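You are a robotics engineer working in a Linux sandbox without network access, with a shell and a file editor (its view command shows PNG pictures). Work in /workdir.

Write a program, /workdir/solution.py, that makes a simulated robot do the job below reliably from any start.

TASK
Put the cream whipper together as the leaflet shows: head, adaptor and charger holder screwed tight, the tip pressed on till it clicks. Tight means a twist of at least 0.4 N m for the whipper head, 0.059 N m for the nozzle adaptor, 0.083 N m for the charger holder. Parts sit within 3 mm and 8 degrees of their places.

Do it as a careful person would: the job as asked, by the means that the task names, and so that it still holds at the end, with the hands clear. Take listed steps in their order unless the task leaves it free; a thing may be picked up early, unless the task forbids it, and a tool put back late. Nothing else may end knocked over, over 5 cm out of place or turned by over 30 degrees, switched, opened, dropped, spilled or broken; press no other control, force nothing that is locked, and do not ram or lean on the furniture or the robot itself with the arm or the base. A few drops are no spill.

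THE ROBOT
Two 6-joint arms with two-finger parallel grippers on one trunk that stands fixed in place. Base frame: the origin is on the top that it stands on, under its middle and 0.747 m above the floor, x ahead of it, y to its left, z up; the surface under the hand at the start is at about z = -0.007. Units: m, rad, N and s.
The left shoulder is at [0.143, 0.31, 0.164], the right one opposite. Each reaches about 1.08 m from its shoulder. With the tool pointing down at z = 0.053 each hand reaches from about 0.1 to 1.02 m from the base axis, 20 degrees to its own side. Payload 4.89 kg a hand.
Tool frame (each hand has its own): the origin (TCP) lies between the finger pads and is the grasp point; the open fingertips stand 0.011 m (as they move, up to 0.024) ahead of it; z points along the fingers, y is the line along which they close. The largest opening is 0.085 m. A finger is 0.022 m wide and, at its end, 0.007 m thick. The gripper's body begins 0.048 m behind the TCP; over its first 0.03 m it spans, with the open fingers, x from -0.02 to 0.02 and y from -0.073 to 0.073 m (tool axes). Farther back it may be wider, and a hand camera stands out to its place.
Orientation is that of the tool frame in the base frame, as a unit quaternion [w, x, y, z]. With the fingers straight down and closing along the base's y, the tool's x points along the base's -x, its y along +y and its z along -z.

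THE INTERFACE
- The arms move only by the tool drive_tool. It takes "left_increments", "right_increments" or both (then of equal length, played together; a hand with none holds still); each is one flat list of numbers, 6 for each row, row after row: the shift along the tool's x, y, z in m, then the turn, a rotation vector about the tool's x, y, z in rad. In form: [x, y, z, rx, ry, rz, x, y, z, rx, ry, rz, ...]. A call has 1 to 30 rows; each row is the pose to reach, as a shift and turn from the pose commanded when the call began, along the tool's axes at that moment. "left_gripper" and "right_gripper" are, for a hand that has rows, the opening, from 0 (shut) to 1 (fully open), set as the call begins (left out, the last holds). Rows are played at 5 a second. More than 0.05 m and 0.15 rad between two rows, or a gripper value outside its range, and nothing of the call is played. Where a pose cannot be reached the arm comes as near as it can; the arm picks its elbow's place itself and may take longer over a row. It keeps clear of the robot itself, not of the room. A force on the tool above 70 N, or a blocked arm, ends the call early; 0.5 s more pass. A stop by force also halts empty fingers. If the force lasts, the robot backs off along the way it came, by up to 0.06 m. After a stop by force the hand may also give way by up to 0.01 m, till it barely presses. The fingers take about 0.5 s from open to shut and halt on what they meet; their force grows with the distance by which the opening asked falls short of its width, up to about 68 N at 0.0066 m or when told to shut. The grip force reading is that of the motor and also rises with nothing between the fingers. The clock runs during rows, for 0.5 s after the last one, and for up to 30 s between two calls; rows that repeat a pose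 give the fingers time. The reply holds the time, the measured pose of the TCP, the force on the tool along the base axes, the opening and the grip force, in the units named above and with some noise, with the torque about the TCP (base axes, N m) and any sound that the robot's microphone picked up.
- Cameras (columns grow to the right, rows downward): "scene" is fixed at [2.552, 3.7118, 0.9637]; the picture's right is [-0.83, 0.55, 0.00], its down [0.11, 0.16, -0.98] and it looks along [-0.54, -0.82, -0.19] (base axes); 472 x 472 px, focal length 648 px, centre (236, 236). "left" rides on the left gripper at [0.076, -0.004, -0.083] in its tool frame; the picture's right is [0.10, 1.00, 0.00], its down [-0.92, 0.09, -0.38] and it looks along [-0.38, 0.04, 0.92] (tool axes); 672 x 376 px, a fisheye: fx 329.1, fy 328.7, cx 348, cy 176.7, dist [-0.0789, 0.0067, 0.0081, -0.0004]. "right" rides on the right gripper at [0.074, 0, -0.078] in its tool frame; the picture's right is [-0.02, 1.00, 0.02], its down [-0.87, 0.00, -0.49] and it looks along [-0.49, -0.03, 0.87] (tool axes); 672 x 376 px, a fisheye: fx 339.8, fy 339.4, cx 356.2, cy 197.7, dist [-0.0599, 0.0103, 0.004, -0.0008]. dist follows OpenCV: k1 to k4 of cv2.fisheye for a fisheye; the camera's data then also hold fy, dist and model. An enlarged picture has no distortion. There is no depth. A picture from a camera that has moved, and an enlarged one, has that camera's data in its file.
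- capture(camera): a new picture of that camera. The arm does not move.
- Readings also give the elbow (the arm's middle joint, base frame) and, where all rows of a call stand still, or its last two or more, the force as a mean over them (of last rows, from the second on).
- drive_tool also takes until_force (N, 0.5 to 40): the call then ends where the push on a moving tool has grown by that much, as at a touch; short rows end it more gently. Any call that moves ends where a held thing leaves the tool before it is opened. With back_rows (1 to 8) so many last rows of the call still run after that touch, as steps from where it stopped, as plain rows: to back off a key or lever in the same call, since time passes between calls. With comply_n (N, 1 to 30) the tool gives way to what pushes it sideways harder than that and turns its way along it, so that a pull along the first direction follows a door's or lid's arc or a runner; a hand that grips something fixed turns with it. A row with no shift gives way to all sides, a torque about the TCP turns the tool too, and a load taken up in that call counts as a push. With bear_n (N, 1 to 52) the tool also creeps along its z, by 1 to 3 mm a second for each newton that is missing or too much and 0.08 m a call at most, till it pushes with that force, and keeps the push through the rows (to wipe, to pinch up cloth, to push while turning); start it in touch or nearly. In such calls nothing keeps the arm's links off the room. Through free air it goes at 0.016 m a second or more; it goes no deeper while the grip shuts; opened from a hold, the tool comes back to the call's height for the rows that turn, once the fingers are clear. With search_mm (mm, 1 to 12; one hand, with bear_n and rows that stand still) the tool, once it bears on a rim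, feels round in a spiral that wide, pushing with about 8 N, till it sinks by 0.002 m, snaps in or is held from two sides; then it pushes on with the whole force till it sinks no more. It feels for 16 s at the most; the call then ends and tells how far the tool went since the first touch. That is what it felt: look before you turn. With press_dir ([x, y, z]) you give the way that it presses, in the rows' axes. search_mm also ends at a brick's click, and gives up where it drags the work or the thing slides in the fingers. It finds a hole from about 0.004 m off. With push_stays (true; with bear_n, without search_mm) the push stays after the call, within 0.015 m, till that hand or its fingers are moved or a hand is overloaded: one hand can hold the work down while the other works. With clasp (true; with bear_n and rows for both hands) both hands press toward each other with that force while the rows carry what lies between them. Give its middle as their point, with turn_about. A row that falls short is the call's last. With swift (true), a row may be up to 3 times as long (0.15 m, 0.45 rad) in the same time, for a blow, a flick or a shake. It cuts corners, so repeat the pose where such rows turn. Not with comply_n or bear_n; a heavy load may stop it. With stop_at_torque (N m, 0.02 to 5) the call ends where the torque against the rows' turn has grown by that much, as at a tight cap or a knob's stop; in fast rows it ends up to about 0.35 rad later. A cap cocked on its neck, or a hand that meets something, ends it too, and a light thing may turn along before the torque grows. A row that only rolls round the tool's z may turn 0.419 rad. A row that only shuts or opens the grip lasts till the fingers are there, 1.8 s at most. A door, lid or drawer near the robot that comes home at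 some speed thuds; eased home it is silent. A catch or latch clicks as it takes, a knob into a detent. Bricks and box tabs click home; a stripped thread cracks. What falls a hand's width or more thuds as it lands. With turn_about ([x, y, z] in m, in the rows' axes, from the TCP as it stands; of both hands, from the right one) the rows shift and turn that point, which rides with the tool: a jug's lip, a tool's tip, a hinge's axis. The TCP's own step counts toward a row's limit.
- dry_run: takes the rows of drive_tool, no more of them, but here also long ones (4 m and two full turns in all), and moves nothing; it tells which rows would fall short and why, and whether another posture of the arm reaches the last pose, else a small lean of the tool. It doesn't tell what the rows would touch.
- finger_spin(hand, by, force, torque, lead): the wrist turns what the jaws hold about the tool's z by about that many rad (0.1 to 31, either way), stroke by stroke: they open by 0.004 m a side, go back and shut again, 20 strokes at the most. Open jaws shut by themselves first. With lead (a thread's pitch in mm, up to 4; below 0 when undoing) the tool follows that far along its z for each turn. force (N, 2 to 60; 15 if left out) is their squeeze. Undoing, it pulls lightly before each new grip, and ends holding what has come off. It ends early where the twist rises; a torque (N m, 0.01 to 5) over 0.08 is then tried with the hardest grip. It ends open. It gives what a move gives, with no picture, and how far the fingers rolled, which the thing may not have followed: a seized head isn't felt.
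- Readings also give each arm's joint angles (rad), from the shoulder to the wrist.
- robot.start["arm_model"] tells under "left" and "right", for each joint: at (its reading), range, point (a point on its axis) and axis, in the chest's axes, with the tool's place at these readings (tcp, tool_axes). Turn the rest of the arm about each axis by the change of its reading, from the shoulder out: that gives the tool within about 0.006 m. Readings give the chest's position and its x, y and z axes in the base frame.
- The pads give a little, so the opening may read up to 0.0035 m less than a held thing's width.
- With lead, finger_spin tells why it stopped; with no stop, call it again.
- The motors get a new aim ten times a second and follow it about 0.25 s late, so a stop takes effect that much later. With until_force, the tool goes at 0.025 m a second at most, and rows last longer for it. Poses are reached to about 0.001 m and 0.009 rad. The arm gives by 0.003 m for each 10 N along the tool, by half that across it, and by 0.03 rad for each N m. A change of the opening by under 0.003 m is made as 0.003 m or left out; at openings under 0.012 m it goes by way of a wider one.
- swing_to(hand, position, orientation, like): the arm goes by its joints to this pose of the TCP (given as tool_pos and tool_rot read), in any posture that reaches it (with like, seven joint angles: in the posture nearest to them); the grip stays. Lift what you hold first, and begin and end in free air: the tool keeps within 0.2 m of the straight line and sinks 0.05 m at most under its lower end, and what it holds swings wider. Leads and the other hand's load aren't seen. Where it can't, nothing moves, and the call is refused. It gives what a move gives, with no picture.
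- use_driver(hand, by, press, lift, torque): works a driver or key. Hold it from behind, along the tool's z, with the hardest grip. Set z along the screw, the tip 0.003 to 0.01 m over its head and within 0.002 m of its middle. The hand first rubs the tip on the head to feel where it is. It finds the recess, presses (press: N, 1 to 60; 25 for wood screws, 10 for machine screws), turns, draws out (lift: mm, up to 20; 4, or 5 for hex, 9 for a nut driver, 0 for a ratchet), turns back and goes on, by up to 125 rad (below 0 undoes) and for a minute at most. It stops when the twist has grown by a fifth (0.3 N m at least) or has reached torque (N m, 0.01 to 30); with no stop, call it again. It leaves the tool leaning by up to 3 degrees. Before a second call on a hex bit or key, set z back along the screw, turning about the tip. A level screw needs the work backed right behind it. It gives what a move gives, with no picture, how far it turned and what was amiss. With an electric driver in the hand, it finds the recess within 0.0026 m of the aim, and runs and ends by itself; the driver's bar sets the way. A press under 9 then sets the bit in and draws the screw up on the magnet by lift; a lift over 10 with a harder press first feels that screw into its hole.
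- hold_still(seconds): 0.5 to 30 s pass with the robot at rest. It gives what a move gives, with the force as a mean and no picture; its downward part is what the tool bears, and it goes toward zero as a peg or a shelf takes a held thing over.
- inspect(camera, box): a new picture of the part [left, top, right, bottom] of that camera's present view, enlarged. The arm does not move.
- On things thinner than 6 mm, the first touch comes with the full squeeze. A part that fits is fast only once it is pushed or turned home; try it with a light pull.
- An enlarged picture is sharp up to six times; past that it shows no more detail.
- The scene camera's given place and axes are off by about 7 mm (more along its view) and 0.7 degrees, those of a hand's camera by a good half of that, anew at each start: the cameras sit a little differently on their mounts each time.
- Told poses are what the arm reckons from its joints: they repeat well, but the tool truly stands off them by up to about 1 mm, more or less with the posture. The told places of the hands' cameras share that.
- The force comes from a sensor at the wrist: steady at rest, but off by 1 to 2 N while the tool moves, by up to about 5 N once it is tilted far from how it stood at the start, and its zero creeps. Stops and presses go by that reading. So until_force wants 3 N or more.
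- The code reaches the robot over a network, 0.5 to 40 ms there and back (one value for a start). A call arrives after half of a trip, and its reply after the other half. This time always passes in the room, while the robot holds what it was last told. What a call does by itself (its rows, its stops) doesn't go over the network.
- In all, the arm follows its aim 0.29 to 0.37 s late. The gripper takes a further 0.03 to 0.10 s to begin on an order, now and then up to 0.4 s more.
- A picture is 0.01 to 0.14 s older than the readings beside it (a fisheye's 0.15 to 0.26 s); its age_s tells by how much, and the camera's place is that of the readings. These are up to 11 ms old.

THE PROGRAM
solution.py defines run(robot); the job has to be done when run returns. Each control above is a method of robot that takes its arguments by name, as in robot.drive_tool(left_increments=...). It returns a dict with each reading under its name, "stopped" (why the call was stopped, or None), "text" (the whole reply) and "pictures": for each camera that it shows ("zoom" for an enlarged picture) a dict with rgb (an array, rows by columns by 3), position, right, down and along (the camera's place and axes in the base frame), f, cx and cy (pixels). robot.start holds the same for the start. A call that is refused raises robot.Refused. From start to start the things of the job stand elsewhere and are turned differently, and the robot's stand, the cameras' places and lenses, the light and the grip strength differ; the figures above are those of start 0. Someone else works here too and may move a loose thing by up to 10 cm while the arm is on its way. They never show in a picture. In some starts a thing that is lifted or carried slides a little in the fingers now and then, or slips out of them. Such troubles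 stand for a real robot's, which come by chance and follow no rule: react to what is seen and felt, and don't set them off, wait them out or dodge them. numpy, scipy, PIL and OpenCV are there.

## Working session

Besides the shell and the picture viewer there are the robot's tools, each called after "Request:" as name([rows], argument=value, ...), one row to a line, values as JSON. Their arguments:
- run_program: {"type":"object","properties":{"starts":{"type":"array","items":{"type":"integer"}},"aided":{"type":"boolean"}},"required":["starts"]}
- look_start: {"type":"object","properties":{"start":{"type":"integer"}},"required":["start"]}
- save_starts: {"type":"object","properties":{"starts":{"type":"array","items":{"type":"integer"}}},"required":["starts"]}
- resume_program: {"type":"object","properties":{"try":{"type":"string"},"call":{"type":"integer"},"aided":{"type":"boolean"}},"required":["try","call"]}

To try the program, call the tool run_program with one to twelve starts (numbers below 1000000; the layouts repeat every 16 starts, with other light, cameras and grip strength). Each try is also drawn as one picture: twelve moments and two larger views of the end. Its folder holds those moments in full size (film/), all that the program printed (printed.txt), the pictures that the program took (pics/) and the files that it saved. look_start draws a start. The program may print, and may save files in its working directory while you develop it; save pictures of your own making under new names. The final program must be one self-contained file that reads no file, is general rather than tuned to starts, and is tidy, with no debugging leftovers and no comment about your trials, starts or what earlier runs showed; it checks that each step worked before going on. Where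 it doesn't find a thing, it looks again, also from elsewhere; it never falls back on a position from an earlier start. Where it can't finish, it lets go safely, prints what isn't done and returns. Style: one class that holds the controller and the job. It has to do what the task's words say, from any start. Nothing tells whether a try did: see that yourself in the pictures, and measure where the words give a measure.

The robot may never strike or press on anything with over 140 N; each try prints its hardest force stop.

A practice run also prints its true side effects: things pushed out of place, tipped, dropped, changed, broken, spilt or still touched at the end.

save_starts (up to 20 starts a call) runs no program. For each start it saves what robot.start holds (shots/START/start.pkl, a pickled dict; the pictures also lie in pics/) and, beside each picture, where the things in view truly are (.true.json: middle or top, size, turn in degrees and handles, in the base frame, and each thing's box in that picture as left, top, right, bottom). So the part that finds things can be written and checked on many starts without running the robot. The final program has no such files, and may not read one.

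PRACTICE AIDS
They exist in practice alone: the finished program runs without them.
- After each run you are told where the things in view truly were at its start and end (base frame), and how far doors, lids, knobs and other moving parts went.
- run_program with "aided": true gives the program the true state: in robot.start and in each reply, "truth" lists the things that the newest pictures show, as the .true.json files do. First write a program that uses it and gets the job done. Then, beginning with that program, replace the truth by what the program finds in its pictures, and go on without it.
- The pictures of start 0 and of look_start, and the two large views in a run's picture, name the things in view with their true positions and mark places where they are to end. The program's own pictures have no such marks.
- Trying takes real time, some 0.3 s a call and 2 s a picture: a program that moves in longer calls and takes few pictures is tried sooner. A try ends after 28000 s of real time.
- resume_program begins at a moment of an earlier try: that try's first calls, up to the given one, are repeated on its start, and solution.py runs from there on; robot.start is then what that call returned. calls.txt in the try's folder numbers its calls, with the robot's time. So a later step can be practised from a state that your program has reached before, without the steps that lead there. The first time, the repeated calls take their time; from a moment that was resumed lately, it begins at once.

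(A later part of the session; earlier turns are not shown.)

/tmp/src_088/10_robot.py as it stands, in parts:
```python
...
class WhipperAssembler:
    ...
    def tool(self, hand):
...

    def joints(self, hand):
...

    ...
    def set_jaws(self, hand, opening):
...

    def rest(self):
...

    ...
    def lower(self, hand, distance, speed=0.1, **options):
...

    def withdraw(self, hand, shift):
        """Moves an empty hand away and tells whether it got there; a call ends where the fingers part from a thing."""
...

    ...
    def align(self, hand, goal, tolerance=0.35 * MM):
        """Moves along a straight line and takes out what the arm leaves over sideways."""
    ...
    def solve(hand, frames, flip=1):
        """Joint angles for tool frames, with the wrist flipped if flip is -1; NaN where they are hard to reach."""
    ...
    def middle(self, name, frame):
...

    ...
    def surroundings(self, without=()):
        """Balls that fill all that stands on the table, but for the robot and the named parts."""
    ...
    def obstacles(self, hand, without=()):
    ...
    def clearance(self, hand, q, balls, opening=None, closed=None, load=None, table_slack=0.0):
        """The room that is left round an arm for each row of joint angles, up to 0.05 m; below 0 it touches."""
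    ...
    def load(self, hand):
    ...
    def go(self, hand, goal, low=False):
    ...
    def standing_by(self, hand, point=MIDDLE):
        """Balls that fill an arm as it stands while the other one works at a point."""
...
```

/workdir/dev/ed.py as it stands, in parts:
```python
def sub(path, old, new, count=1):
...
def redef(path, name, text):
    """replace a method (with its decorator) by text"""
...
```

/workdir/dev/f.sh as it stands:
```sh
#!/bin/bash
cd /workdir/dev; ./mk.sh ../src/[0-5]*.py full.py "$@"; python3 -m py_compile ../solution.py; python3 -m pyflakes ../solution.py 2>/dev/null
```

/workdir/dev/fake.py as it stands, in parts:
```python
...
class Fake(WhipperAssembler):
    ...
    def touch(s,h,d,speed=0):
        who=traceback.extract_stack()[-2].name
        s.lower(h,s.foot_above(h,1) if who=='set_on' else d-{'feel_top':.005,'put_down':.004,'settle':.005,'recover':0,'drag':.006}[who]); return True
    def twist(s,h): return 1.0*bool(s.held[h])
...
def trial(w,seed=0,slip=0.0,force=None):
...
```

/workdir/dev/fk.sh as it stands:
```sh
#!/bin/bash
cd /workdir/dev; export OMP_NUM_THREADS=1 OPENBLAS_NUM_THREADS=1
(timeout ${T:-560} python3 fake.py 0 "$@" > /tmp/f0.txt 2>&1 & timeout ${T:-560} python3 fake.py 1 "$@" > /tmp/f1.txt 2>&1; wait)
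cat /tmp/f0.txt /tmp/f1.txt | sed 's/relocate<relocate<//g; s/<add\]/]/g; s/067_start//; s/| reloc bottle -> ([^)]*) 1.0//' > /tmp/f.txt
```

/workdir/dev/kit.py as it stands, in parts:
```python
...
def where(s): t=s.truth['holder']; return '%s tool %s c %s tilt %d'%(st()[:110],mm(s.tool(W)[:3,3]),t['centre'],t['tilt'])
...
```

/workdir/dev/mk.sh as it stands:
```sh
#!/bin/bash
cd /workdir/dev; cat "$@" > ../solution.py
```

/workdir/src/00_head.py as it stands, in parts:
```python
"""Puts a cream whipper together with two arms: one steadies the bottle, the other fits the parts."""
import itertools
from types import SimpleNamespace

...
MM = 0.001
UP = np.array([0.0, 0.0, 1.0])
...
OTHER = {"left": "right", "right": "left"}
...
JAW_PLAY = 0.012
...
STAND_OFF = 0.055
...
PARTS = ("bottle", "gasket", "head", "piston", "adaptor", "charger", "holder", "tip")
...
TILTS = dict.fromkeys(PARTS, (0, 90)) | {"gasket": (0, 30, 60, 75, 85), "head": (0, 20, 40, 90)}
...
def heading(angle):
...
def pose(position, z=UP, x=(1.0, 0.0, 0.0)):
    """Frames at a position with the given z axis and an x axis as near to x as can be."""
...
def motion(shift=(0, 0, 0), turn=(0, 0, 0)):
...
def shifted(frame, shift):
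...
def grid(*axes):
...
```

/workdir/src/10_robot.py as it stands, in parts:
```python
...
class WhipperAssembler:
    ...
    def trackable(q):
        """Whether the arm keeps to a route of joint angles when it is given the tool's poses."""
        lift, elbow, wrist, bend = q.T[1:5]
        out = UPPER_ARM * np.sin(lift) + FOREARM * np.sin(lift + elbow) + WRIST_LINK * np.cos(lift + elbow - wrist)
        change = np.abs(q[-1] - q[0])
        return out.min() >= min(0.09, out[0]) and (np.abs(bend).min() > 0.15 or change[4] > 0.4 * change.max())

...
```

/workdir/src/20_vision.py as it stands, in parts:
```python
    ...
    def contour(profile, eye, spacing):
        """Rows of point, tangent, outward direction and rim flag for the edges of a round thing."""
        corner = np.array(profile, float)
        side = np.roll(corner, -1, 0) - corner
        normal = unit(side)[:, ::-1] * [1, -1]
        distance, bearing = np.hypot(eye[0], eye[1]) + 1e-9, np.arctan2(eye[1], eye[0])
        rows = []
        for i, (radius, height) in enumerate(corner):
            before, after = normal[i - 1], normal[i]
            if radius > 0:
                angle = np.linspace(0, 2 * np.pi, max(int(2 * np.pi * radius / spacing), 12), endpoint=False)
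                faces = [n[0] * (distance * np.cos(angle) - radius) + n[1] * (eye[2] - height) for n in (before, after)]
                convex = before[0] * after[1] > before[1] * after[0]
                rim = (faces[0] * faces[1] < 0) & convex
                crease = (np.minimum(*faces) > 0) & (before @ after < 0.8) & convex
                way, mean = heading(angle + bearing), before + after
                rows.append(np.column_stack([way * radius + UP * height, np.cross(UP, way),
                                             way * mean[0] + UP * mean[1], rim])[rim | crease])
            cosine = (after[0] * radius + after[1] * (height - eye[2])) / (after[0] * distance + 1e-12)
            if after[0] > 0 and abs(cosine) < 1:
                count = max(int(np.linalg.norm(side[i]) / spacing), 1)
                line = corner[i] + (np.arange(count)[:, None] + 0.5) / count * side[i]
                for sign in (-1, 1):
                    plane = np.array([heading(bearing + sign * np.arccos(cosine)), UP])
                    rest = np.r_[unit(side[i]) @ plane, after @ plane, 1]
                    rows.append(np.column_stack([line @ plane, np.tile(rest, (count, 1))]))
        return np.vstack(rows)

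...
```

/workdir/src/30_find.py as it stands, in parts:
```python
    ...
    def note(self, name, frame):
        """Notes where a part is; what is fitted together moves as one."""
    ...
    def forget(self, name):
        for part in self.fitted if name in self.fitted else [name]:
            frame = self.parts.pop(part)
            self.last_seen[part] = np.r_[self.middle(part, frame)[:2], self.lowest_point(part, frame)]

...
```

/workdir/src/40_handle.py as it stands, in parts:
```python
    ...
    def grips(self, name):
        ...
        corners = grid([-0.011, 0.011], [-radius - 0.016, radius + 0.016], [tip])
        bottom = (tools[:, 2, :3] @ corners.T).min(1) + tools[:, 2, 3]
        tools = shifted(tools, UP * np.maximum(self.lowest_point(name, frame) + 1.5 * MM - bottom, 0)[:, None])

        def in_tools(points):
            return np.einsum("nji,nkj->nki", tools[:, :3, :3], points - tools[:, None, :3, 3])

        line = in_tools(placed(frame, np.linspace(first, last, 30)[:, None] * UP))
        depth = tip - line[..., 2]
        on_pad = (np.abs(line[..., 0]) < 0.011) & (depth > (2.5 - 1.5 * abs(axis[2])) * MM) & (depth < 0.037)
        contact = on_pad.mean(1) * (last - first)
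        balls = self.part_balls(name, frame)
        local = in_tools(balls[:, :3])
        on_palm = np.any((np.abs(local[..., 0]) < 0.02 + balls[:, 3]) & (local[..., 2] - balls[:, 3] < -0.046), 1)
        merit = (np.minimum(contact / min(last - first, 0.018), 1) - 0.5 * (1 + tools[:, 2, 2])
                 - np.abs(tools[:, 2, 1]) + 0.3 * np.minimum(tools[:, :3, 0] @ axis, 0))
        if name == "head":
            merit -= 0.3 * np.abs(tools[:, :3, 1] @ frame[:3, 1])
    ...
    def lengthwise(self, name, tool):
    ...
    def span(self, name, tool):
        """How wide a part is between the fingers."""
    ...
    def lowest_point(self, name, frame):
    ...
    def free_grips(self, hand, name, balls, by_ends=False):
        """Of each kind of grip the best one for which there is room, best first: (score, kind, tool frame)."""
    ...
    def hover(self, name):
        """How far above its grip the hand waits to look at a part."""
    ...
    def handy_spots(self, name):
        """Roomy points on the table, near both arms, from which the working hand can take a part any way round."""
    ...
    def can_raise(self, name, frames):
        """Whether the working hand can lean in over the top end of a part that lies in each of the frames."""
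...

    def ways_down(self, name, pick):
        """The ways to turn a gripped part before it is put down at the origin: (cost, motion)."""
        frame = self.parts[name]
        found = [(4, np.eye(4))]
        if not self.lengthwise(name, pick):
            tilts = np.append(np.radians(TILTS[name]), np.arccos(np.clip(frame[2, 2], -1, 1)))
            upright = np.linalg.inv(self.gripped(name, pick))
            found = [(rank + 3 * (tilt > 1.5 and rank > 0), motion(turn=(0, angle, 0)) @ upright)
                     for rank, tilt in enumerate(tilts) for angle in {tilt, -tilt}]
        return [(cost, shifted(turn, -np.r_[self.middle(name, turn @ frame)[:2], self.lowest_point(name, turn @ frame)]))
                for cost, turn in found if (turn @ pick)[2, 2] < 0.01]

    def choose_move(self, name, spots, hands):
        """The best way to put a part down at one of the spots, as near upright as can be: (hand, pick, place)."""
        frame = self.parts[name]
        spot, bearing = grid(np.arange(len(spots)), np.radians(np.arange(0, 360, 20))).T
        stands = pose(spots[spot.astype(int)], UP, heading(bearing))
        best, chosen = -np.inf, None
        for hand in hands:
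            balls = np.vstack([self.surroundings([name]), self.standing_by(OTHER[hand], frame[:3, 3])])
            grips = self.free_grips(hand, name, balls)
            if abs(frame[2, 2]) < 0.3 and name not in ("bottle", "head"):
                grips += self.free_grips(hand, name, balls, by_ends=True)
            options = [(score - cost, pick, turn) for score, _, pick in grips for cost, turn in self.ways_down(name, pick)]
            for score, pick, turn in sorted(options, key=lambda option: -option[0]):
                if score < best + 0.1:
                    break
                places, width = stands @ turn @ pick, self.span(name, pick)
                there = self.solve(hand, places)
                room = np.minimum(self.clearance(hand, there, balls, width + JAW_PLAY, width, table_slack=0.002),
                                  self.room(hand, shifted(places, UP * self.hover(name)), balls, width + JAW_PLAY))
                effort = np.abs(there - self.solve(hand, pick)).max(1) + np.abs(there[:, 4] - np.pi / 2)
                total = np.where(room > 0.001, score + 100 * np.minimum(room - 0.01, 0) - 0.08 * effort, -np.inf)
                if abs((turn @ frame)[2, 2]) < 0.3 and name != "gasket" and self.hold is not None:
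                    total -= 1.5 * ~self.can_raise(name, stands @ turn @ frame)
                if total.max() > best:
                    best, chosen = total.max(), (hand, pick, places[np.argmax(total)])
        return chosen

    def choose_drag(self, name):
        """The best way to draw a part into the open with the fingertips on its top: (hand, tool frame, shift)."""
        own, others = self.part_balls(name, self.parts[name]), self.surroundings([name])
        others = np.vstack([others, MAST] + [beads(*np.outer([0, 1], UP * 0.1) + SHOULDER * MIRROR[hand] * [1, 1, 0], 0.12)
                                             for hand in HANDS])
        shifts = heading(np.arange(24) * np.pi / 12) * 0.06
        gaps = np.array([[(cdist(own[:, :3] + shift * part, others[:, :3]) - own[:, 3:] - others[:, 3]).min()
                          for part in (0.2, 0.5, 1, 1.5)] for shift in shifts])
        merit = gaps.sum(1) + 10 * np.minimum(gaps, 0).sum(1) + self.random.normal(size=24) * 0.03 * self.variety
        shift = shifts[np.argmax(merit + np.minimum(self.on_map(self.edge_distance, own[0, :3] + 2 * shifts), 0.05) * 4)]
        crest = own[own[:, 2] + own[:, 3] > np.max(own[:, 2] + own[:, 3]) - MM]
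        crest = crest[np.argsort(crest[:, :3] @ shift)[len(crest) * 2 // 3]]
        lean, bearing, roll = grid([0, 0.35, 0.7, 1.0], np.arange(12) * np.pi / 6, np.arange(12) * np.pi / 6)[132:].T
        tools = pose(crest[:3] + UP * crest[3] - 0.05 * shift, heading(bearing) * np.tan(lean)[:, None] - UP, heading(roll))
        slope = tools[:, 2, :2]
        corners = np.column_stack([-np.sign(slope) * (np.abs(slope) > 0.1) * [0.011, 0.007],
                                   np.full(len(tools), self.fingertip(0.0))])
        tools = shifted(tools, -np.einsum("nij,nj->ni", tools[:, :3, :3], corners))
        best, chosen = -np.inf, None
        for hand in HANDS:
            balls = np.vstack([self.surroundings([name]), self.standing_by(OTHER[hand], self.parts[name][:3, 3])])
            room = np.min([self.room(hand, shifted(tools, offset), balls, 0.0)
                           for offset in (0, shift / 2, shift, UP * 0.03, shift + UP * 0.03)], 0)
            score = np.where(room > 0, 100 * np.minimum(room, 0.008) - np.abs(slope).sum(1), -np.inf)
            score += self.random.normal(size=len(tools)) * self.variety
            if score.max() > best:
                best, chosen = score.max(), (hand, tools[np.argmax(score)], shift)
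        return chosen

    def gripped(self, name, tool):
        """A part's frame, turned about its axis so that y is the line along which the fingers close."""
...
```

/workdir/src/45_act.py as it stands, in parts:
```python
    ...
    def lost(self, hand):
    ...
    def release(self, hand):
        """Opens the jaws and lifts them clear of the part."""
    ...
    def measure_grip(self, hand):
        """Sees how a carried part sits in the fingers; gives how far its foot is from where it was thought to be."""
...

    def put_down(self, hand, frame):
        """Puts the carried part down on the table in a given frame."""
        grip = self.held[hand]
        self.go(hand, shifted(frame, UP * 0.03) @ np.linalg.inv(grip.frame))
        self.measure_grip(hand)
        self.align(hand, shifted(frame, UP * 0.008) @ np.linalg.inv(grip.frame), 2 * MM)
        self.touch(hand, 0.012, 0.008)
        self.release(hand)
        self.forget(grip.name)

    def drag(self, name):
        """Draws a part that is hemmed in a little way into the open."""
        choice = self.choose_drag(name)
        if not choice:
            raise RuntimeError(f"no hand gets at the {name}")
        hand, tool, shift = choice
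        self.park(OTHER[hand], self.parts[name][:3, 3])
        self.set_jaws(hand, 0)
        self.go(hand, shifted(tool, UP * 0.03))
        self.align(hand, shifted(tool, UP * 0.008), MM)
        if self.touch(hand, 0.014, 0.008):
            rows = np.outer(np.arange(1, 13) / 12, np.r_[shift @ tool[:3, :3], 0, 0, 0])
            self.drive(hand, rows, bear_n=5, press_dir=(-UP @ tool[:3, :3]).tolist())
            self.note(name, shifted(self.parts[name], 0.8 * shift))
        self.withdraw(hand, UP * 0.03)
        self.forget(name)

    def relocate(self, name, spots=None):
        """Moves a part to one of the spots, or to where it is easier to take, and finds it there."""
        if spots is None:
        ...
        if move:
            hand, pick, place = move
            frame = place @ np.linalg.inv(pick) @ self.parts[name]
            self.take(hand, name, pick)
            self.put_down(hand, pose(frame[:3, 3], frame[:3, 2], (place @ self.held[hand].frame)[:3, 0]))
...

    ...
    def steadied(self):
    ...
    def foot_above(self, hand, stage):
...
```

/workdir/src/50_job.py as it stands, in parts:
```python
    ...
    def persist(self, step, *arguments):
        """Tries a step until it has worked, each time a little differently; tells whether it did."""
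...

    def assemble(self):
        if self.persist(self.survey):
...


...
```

```bash
cd /workdir/dev && python3 - <<'P'
exec(open('ed.py').read())
redef(A,'ways_down','''
    def footprint(self, name, frame):
        """The point under a part's middle at the height at which it rests."""
        return np.r_[self.middle(name, frame)[:2], self.lowest_point(name, frame)]

    def ways_down(self, name, pick):
        """The ways to turn a gripped part before it is put down: (cost, motion)."""
        if self.lengthwise(name, pick):
            return [(4, np.eye(4))]
        tilts = np.append(np.radians(TILTS[name]), np.arccos(np.clip(self.parts[name][2, 2], -1, 1)))
        upright = np.linalg.inv(self.gripped(name, pick))
        found = [(rank + 3 * (tilt > 1.5 and rank > 0), motion(turn=(0, angle, 0)) @ upright)
                 for rank, tilt in enumerate(tilts) for angle in {tilt, -tilt}]
        return [(cost, turn) for cost, turn in found if (turn @ pick)[2, 2] < 0.01]

    def choose_stand(self, hand, name, pick, turn, spots, balls):
        """The best frame in which to put a part down at one of the spots, once it is turned: (score, frame)."""
        spot, bearing = grid(np.arange(len(spots)), np.radians(np.arange(0, 360, 20))).T
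        turn = shifted(turn, -self.footprint(name, turn @ self.parts[name]))
        moves = pose(spots[spot.astype(int)], UP, heading(bearing)) @ turn
        frames, places, width = moves @ self.parts[name], moves @ pick, self.span(name, pick)
        there = self.solve(hand, places)
        room = np.minimum(self.clearance(hand, there, balls, width + JAW_PLAY, width, table_slack=0.002),
                          self.room(hand, shifted(places, UP * self.hover(name)), balls, width + JAW_PLAY))
        start = self.joints(hand) if self.held[hand] else self.solve(hand, pick)
        effort = np.abs(there - start).max(1) + np.abs(there[:, 4] - np.pi / 2)
        score = np.where(room > 0.001, 100 * np.minimum(room - 0.01, 0) - 0.08 * effort, -np.inf)
        if abs(frames[0, 2, 2]) < 0.3 and name != "gasket" and self.hold is not None:
            score -= 1.5 * ~self.can_raise(name, frames)
        return score.max(), frames[np.argmax(score)]
''')
redef(A,'choose_move','''
    def choose_move(self, name, spots, hands):
        """The best way to put a part down at one of the spots, as near upright as can be: (hand, pick, its frame)."""
        frame = self.parts[name]
        best, chosen = -np.inf, None
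        for hand in hands:
            balls = np.vstack([self.surroundings([name]), self.standing_by(OTHER[hand], frame[:3, 3])])
            grips = self.free_grips(hand, name, balls)
            if abs(frame[2, 2]) < 0.3 and name not in ("bottle", "head"):
                grips += self.free_grips(hand, name, balls, by_ends=True)
            options = [(score - cost, pick, turn) for score, _, pick in grips for cost, turn in self.ways_down(name, pick)]
            for score, pick, turn in sorted(options, key=lambda option: -option[0]):
                if score < best + 0.1:
                    break
                ease, stand = self.choose_stand(hand, name, pick, turn, spots, balls)
                if score + ease > best:
                    best, chosen = score + ease, (hand, pick, stand)
        return chosen
''')
sub(F,'''            frame = self.parts.pop(part)
            self.last_seen[part] = np.r_[self.middle(part, frame)[:2], self.lowest_point(part, frame)]''','''            self.last_seen[part] = self.footprint(part, self.parts.pop(part))''')
sub(C,'''            hand, pick, place = move
            frame = place @ np.linalg.inv(pick) @ self.parts[name]
''','''            hand, pick, frame = move
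''')
sub(C,'''    def drag(self, name):''','''    def put_aside(self, hand):
        """Puts the carried part down as it lay, at its old place or at another that is free."""
        grip = self.held[hand]
        self.note(grip.name, grip.pick @ grip.frame)
        spots = self.handy_spots(grip.name)
        if self.random.random() > self.variety:
            spots = np.vstack([self.footprint(grip.name, self.parts[grip.name]), spots])
        score, frame = self.choose_stand(hand, grip.name, grip.pick, np.eye(4), spots, self.obstacles(hand))
        if score == -np.inf:
            raise RuntimeError(f"there is no place to put the {grip.name} down")
        self.put_down(hand, frame)

    def drag(self, name):''')
redef(J,'recover','''
    def lift_clear(self, hand):
        """Raises a hand that is close to something."""
        for _ in range(2):
            room = self.clearance(hand, self.joints(hand), self.surroundings(), load=self.load(hand))[0]
            if room < 0.02 and self.tool(hand)[2, 3] < 0.35:
                self.withdraw(hand, UP * 0.05)

    def recover(self):
        """After a mishap, lifts the working hands clear and puts down what is still carried."""
        self.rest()
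        for hand, grip in self.held.items():
            if hand == self.helper and self.steadied():
                continue
            if grip and self.lost(hand):
                self.held[hand] = None
                self.note(grip.name, self.tool(hand) @ grip.frame)
                self.forget(grip.name)
            elif grip and not grip.carried:
                self.release(hand)
            self.lift_clear(hand)
            if self.held[hand]:
                self.put_aside(hand)
''')
redef(J,'assemble','''
    def give_up(self):
        """Sets down whatever is still held, straight under where it is, and takes the hands off it."""
        for hand, grip in self.held.items():
            if grip:
                if grip.carried:
                    self.touch(hand, self.lowest_point(grip.name, self.tool(hand) @ grip.frame) - self.table, 0.025)
                self.set_jaws(hand, grip.span + JAW_PLAY)
                self.held[hand] = None
                self.withdraw(hand, -self.tool(hand)[:3, 2] * STAND_OFF)

    def assemble(self):
        if self.persist(self.survey):
            all(self.persist(self.add, name) for name in PARTS[1:])
        if not self.persist(self.clear_away):
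            self.give_up()
        missing = [name for name in PARTS if name not in self.fitted]
        print(f"Not done: {', '.join(missing)} not fitted." if missing else "The whipper is put together.")
''')
P
T=500 ./fk.sh 0 0; cut -c1-220 /tmp/f.txt
```

```text
Traceback (most recent call last):
  File "/workdir/dev/fake.py", line 111, in <module>
    if i%2==part: trial(w,seed+i,slip,eval(sys.argv[4]) if len(sys.argv)>4 else None)
                  ~~~~~^^^^^^^^^^^^^^^^^^^^^^^^^^^^^^^^^^^^^^^^^^^^^^^^^^^^^^^^^^^^^^
  File "/workdir/dev/fake.py", line 88, in trial
    m=Fake(w,seed,slip,force); t=time.time(); ok=m.job(); ev=[(k,len(list(g))) for k,g in itertools.groupby(m.events)]
                                                 ~~~~~^^
  File "/workdir/dev/fake.py", line 86, in job
    ok=all(s.persist(s.add,n) for n in PARTS[1:]); return s.persist(s.clear_away) and ok
  File "/workdir/dev/fake.py", line 86, in <genexpr>
    ok=all(s.persist(s.add,n) for n in PARTS[1:]); return s.persist(s.clear_away) and ok
           ~~~~~~~~~^^^^^^^^^
  File "<string>", line 2030, in persist
  File "/workdir/dev/fake.py", line 83, in report
    if not isinstance(e,RuntimeError): raise e
                                       ^^^^^^^
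  File "<string>", line 2027, in persist
  File "<string>", line 1976, in add
  File "<string>", line 1678, in arrange
  File "/workdir/dev/fake.py", line 74, in relocate
    s.events.append('reloc '+n); super().relocate(n,spots); s.events[-1]+=' -> %s %.1f'%(mm(s.parts[n][:2,3]),s.parts[n][2,2])
                                 ~~~~~~~~~~~~~~~~^^^^^^^^^
  File "<string>", line 1639, in relocate
NameError: name 'place' is not defined. Did you mean: 'placed'?
Traceback (most recent call last):
  File "/workdir/dev/fake.py", line 111, in <module>
    if i%2==part: trial(w,seed+i,slip,eval(sys.argv[4]) if len(sys.argv)>4 else None)
                  ~~~~~^^^^^^^^^^^^^^^^^^^^^^^^^^^^^^^^^^^^^^^^^^^^^^^^^^^^^^^^^^^^^^
  File "/workdir/dev/fake.py", line 88, in trial
    m=Fake(w,seed,slip,force); t=time.time(); ok=m.job(); ev=[(k,len(list(g))) for k,g in itertools.groupby(m.events)]
                                                 ~~~~~^^
  File "/workdir/dev/fake.py", line 86, in job
    ok=all(s.persist(s.add,n) for n in PARTS[1:]); return s.persist(s.clear_away) and ok
  File "/workdir/dev/fake.py", line 86, in <genexpr>
    ok=all(s.persist(s.add,n) for n in PARTS[1:]); return s.persist(s.clear_away) and ok
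           ~~~~~~~~~^^^^^^^^^
  File "<string>", line 2030, in persist
  File "/workdir/dev/fake.py", line 83, in report
    if not isinstance(e,RuntimeError): raise e
                                       ^^^^^^^
  File "<string>", line 2027, in persist
  File "<string>", line 1976, in add
  File "<string>", line 1678, in arrange
  File "/workdir/dev/fake.py", line 74, in relocate
    s.events.append('reloc '+n); super().relocate(n,spots); s.events[-1]+=' -> %s %.1f'%(mm(s.parts[n][:2,3]),s.parts[n][2,2])
                                 ~~~~~~~~~~~~~~~~^^^^^^^^^
  File "<string>", line 1639, in relocate
NameError: name 'place' is not defined. Did you mean: 'placed'?
```

```bash
cd /workdir/dev && python3 - <<'P'
exec(open('ed.py').read())
sub(C,'''            hand, pick, frame = move
''','''            hand, pick, frame = move
            place = frame @ np.linalg.inv(self.parts[name]) @ pick
''')
redef(C,'put_down','''
    def put_down(self, hand, frame):
        """Puts the carried part down on the table in a given frame, by feel alone if it can't be made out."""
        grip, height = self.held[hand], 0.03
        self.go(hand, shifted(frame, UP * height) @ np.linalg.inv(grip.frame))
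        with contextlib.suppress(RuntimeError):
            self.measure_grip(hand)
            self.align(hand, shifted(frame, UP * 0.008) @ np.linalg.inv(grip.frame), 2 * MM)
        self.touch(hand, (self.tool(hand) @ grip.frame - frame)[2, 3] + 4 * MM, 0.008)
        self.release(hand)
        self.forget(grip.name)
'''.replace('grip, height = self.held[hand], 0.03','grip = self.held[hand]').replace('UP * height','UP * 0.03'))
sub(H,'import itertools\n','import contextlib\nimport itertools\n')
P
T=550 ./fk.sh 0 0; cut -c1-220 /tmp/f.txt
```

```text
0 0 OK 429 calls 18s | site right (205 -35) 5s  | reloc tip -> (399 147) -0.0 | reloc tip -> (450 245) 1.0
3 2 OK 430 calls 21s | site left (345 140) 8s  | reloc head -> (135 -70) 1.0 | reloc tip -> (345 -175) 1.0
7 4 OK 408 calls 16s | site left (205 35) 5s  | reloc tip -> (380 -245) 1.0
9 6 OK 407 calls 16s | site left (205 35) 5s  | reloc tip -> (415 -280) 1.0
12 8 OK 461 calls 27s | site left (135 -105) 7s  | reloc gasket -> (485 -210) 1.0 | reloc charger -> (533 -274) 0.0 | reloc tip -> (275 -140) 1.0
96 10 OK 377 calls 13s | site right (240 0) 5s 
99 12 OK 461 calls 25s | site left (345 140) 10s  | reloc head -> (135 -35) 1.0 | reloc tip -> (435 -175) -0.0 | reloc tip -> (415 -245) 1.0
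101 14 OK 431 calls 22s | site left (275 -35) 9s  | reloc gasket -> (450 -210) 1.0 | reloc tip -> (434 -217) 0.0
103 16 OK 378 calls 13s | site left (205 35) 5s 
105 18 OK 406 calls 17s | site left (205 35) 5s  | reloc tip -> (380 -280) 1.0 | UNREACH follow<follow<travel<park | !! the left arm did not get through [follow<follow<travel<park<clear_away]
108 20 OK 409 calls 30s | site left (135 -105) 5s  | reloc gasket -> (520 -245) 1.0
1 1 OK 381 calls 18s | site right (450 -105) 11s 
4 3 OK 375 calls 26s | site left (205 35) 18s 
8 5 OK 403 calls 37s | site right (450 -70) 27s  | reloc tip -> (401 175) -0.0
11 7 OK 406 calls 25s | site left (205 35) 13s  | reloc gasket -> (100 -140) 1.0
14 9 OK 484 calls 25s | site left (275 70) 7s  | reloc head -> (205 -35) 1.0 | reloc head -> (205 -70) 1.0 | reloc adaptor -> (225 -63) -0.0 | reloc tip -> (184 -134) -0.0
98 11 OK 405 calls 19s | site right (380 -210) 9s  | reloc tip -> (205 70) 1.0
100 13 OK 373 calls 33s | site left (205 35) 25s 
102 15 OK 403 calls 17s | site left (345 35) 6s  | reloc tip -> (335 -157) -0.0
104 17 OK 398 calls 39s | site right (450 -70) 29s  | reloc adaptor -> (430 118) 0.0
107 19 OK 436 calls 26s | site left (205 35) 12s  | reloc gasket -> (135 -105) 1.0 | reloc tip -> (415 -280) 1.0
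110 21 OK 461 calls 20s | site left (275 70) 5s  | reloc head -> (205 -35) 1.0 | reloc head -> (205 -70) 1.0 | reloc tip -> (226 -180) 0.0
```

```bash
cd /workdir/dev && cat > v6.py <<'P'
__name__='x'
exec(open('/workdir/dev/fake.py').read())
f=Fake.follow
def fo(s,h,r):
    try: f(s,h,r)
    except RuntimeError: 
        i=np.argmin(np.abs(r-s.joints(h)).max(1)); print(h,len(r),i); print(r[max(i-12,0):i+16:2]); print(s.joints(h)); raise
Fake.follow=fo
trial('067_start105',18)
P
python3 v6.py; grep -n -B3 -A3 "#930" ../runs/085_start175/log.txt | cut -c1-300
```

```text
left 100 43
[[ 1.0021 -0.609   2.1919  0.6317 -1.5996 -0.4453]
 [ 0.9526 -0.6495  2.1501  0.6223 -1.5094 -0.4977]
 [ 0.9031 -0.6899  2.1082  0.6128 -1.4193 -0.5501]
 [ 0.8536 -0.7304  2.0663  0.6034 -1.3292 -0.6025]
 [ 0.8041 -0.7709  2.0245  0.5939 -1.2391 -0.6549]
 [ 0.7546 -0.8114  1.9826  0.5845 -1.149  -0.7073]
 [ 0.7051 -0.8518  1.9408  0.575  -1.0589 -0.7597]
 [ 0.6555 -0.8923  1.8989  0.5656 -0.9688 -0.8121]
 [ 0.6544 -0.8787  1.8803  0.5692 -0.919  -0.7961]
 [ 0.6523 -0.8516  1.8431  0.5764 -0.8194 -0.7643]
 [ 0.6501 -0.8244  1.8059  0.5837 -0.7198 -0.7324]
 [ 0.6479 -0.7973  1.7687  0.5909 -0.6202 -0.7006]
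 [ 0.6457 -0.7701  1.7315  0.5981 -0.5206 -0.6688]
 [ 0.6436 -0.743   1.6942  0.6054 -0.421  -0.6369]]
[ 0.6996 -0.8563  1.9362  0.574  -1.049  -0.7654]
067_start105 18 OK 406 calls 18s | site left (205 35) 6s | reloc bottle -> (205 35) 1.0 | reloc tip -> (380 -280) 1.0 | UNREACH follow<follow<fo<travel | !! the left arm did not get through [follow<follow<fo<travel<park<clear_away]
263-#924 examine tip (232.7 -122.5 -8.2) True [0.3, 0.3, 0.17, 0.17, 0.41] ERR (-0.1 0.3 -0.0) tilt 89/89 
264-#924 RELOCATE tip
265-#928 TAKE left tip lean -29 to axis 60
266:#930    . R {} ["right hand out of reach, approached as far as the arm can: row 10 (row 10: the arm can't take that pose from this posture; short by 0.01 m and 0.07 rad)"] (160.1 68.1 604.7) F [-3.6, -4.9, 2.0] M [-0.21, -0.02, -0.75] w 0.0851
267:#930 !! SETBACK RuntimeError('the right arm did not get through') follow<travel<park<take<relocate<bring<add<persist
268-#931 RELOCATE tip
269-#931 TAKE left tip lean -14 to axis 75
270-#937 sight left tip [0.51] (0.4 -1.1 0.0) ERR (0.5 -0.9 -0.0) tilt 89/89
```

```bash
cd /workdir/dev && python3 - <<'P'
exec(open('ed.py').read())
sub(R,'min(0.09, out[0])','min(0.11, out[0])')
s=open('fake.py').read()
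s=s.replace("""        s.lower(h,s.foot_above(h,1) if who=='set_on'""","""        if who=='set_on' and s.rng.random()<float(os.environ.get('MISS',0)): s.lower(h,s.foot_above(h,0)-.0025); return True
        s.lower(h,s.foot_above(h,1) if who=='set_on'""")
open('fake.py','w').write(s)
P
MISS=0.35 T=570 ./fk.sh 100 0.1; sed 's/!! the \([a-z]*\) did not go on \[[^]]*\]/miss \1/g' /tmp/f.txt | cut -c1-420
```

```text
0 100 OK 784 calls 45s | site right (205 -35) 5s  | miss gasket | slip gasket (131 -159) up=[ 0.  0. -1.] gap 92 | reloc gasket -> (310 35) -1.0 | reloc gasket -> (520 210) 1.0 | miss gasket | site right (205 -35) 4s | miss holder | reloc tip -> (399 147) -0.0 | reloc tip -> (380 210) 1.0 | miss tip x2
3 102 OK 561 calls 31s | site left (345 140) 9s  | reloc head -> (135 -70) 1.0 | miss adaptor x2 | miss holder | reloc tip -> (415 -210) 1.0
7 104 OK 618 calls 28s | site left (205 35) 5s  | miss gasket | miss adaptor | miss charger | reloc tip -> (415 -245) 1.0 | miss tip x2
9 106 FAILED 2178 calls 184s | site left (205 35) 5s  | slip gasket (-45 -93) up=[0. 0. 1.] gap 24 | reloc gasket -> (100 -140) 1.0 | miss gasket | slip gasket (281 4) up=[0. 0. 1.] gap 6 | site left (205 35) 5s | miss gasket | slip piston (417 -138) up=[1. 0. 0.] gap 19 | reloc piston -> (385 -254) 0.0 x2 | reloc piston -> (385 -289) 0.0 x2 | !! no grip takes the piston to its seat [bring] | reloc piston -> (385 -28
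12 108 OK 669 calls 39s | site left (135 -105) 8s  | reloc gasket -> (485 -210) 1.0 | miss head | reloc charger -> (533 -274) 0.0 | miss holder | reloc tip -> (275 -175) 1.0 | slip tip (239 -191) up=[1. 0. 0.] gap 92 | reloc tip -> (470 -175) 0.0 | miss tip
96 110 OK 586 calls 27s | site right (240 0) 5s  | miss head x3 | site right (240 0) 2s | miss piston | reloc tip -> (450 245) 1.0
99 112 OK 969 calls 54s | site left (345 140) 9s  | reloc head | slip head (-10 -239) up=[0.9 0.5 0. ] gap 143 | reloc head -> (380 -420) 1.0 | miss head | miss adaptor | miss charger x3 | site left (345 140) 1s | slip charger (275 -7) up=[1. 0. 0.] gap 51 | miss holder x2 | slip holder (404 259) up=[1. 0. 0.] gap 69 | site left (345 140) 1s | reloc holder -> (304 21) 0.0 | reloc tip -> (400 -140) 0.0 | reloc tip -> 
101 114 OK 662 calls 38s | site left (275 -35) 9s  | reloc gasket -> (450 -210) 1.0 | miss adaptor x3 | site left (275 -35) 2s | miss charger | reloc tip -> (401 -175) -0.0 | miss tip
103 116 OK 739 calls 37s | site left (205 35) 5s  | miss piston x3 | site left (205 35) 2s | miss adaptor | miss tip x2 | slip tip (718 -252) up=[1. 0. 0.] gap 59 | site left (205 35) 1s | reloc tip -> (415 -175) 1.0
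105 118 OK 638 calls 28s | site left (205 35) 5s  | miss gasket | slip head (311 -18) up=[0. 1. 0.] gap 2 | reloc head | slip head (326 -389) up=[0. 1. 0.] gap 25 | reloc head -> (380 -280) 1.0 | miss charger x2 | reloc tip -> (380 -245) 1.0
1 101 OK 479 calls 23s | site right (450 -105) 11s  | miss head | slip holder (413 44) up=[1. 0. 0.] gap 77
4 103 OK 748 calls 57s | site left (205 35) 19s  | miss gasket | miss head | reloc adaptor -> (398 -28) -0.0 | miss charger x2 | miss holder | reloc tip -> (380 35) 1.0 | miss tip | slip tip (530 42) up=[1. 0. 0.] gap 22 | reloc tip -> (450 -35) 1.0
8 105 OK 522 calls 44s | site right (450 -70) 27s  | miss gasket | miss charger x2 | reloc tip -> (401 175) 0.0
11 107 OK 654 calls 37s | site left (205 35) 12s  | reloc gasket -> (100 -140) 1.0 | miss head | miss adaptor | slip adaptor (143 -312) up=[1. 0. 0.] gap 85 | reloc adaptor -> (383 -225) -0.0 | miss holder | miss tip
14 109 OK 728 calls 41s | site left (275 70) 7s  | reloc head -> (205 -35) 1.0 | reloc head -> (205 -70) 1.0 | miss head | reloc adaptor -> (225 -63) -0.0 | miss adaptor | miss charger | miss holder | reloc tip -> (149 -134) -0.0 | slip tip (322 -144) up=[1. 0. 0.] gap 7 | reloc tip -> (226 -183) -0.0
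98 111 OK 681 calls 39s | site right (380 -210) 9s  | miss adaptor x3 | site right (380 -210) 2s | miss charger | slip holder (307 -187) up=[1. 0. 0.] gap 16 | reloc tip -> (380 70) 1.0 | miss tip
100 113 OK 791 calls 112s | site left (205 35) 28s | reloc bottle | slip bottle (509 134) up=[1. 0. 0.] gap -2 | site left (205 35) 16s  | miss gasket | slip gasket (67 -52) up=[0. 0. 1.] gap 5 | site left (205 35) 26s | reloc gasket -> (380 -35) 1.0 | miss gasket | miss head | reloc adaptor -> (433 -63) -0.0 | miss adaptor | miss holder | reloc tip -> (399 7) -0.0 | reloc tip -> (345 -35) 1.0
102 115 OK 526 calls 25s | site left (345 35) 6s  | miss head | miss piston x2 | reloc tip -> (411 -259) 0.0
104 117 OK 712 calls 56s | site right (450 -70) 29s  | reloc adaptor -> (430 118) 0.0 | miss charger | slip charger (630 -65) up=[1. 0. 0.] gap 79 | slip holder (522 40) up=[1. 0. 0.] gap -3 | reloc holder -> (389 203) -0.0 | slip holder (448 43) up=[1. 0. 0.] gap 18 | miss holder | site right (450 -70) 1s | miss holder
107 119 OK 702 calls 46s | site left (205 35) 12s  | reloc gasket -> (135 -105) 1.0 | miss gasket x3 | site left (205 35) 4s | miss charger | miss holder x2 | reloc tip -> (415 -245) 1.0
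```

```bash
cd /workdir/dev && python3 - <<'P'
exec(open('ed.py').read())
sub(A,'''        depth = tip - line[..., 2]
        on_pad = (np.abs(line[..., 0]) < 0.011) & (depth > (2.5 - 1.5 * abs(axis[2])) * MM) & (depth < 0.037)''','''        depth = tip - line[..., 2] - 6 * MM * np.abs(tools[:, 2, 1:2])
        on_pad = (np.abs(line[..., 0]) < 0.011) & (depth > MM) & (depth < 0.037)''')
P
T=280 ./fk.sh 3000 cases piston,tip,adaptor,charger; grep -c ^OK /tmp/f.txt; grep -v ^OK /tmp/f.txt | cut -c1-400
```

```text
263
FAILED 99 3084 15s slip charger (385 146) up=[1. 0. 0.] gap 2 | !! no hand gets at the charger [drag<drag<bring] x5
FAILED 96 3204 16s slip piston (230 37) up=[1. 0. 0.] gap -0 | !! no hand gets at the piston [drag<drag<bring] x5
FAILED 12 3031 12s slip piston (116 -140) up=[1. 0. 0.] gap -2 | !! no hand gets at the piston [drag<drag<bring] x5
```

```bash
cd /workdir
dev/f.sh && rm -rf /tmp/src_088 && cp -r src /tmp/src_088
```

```text
(no output)
```

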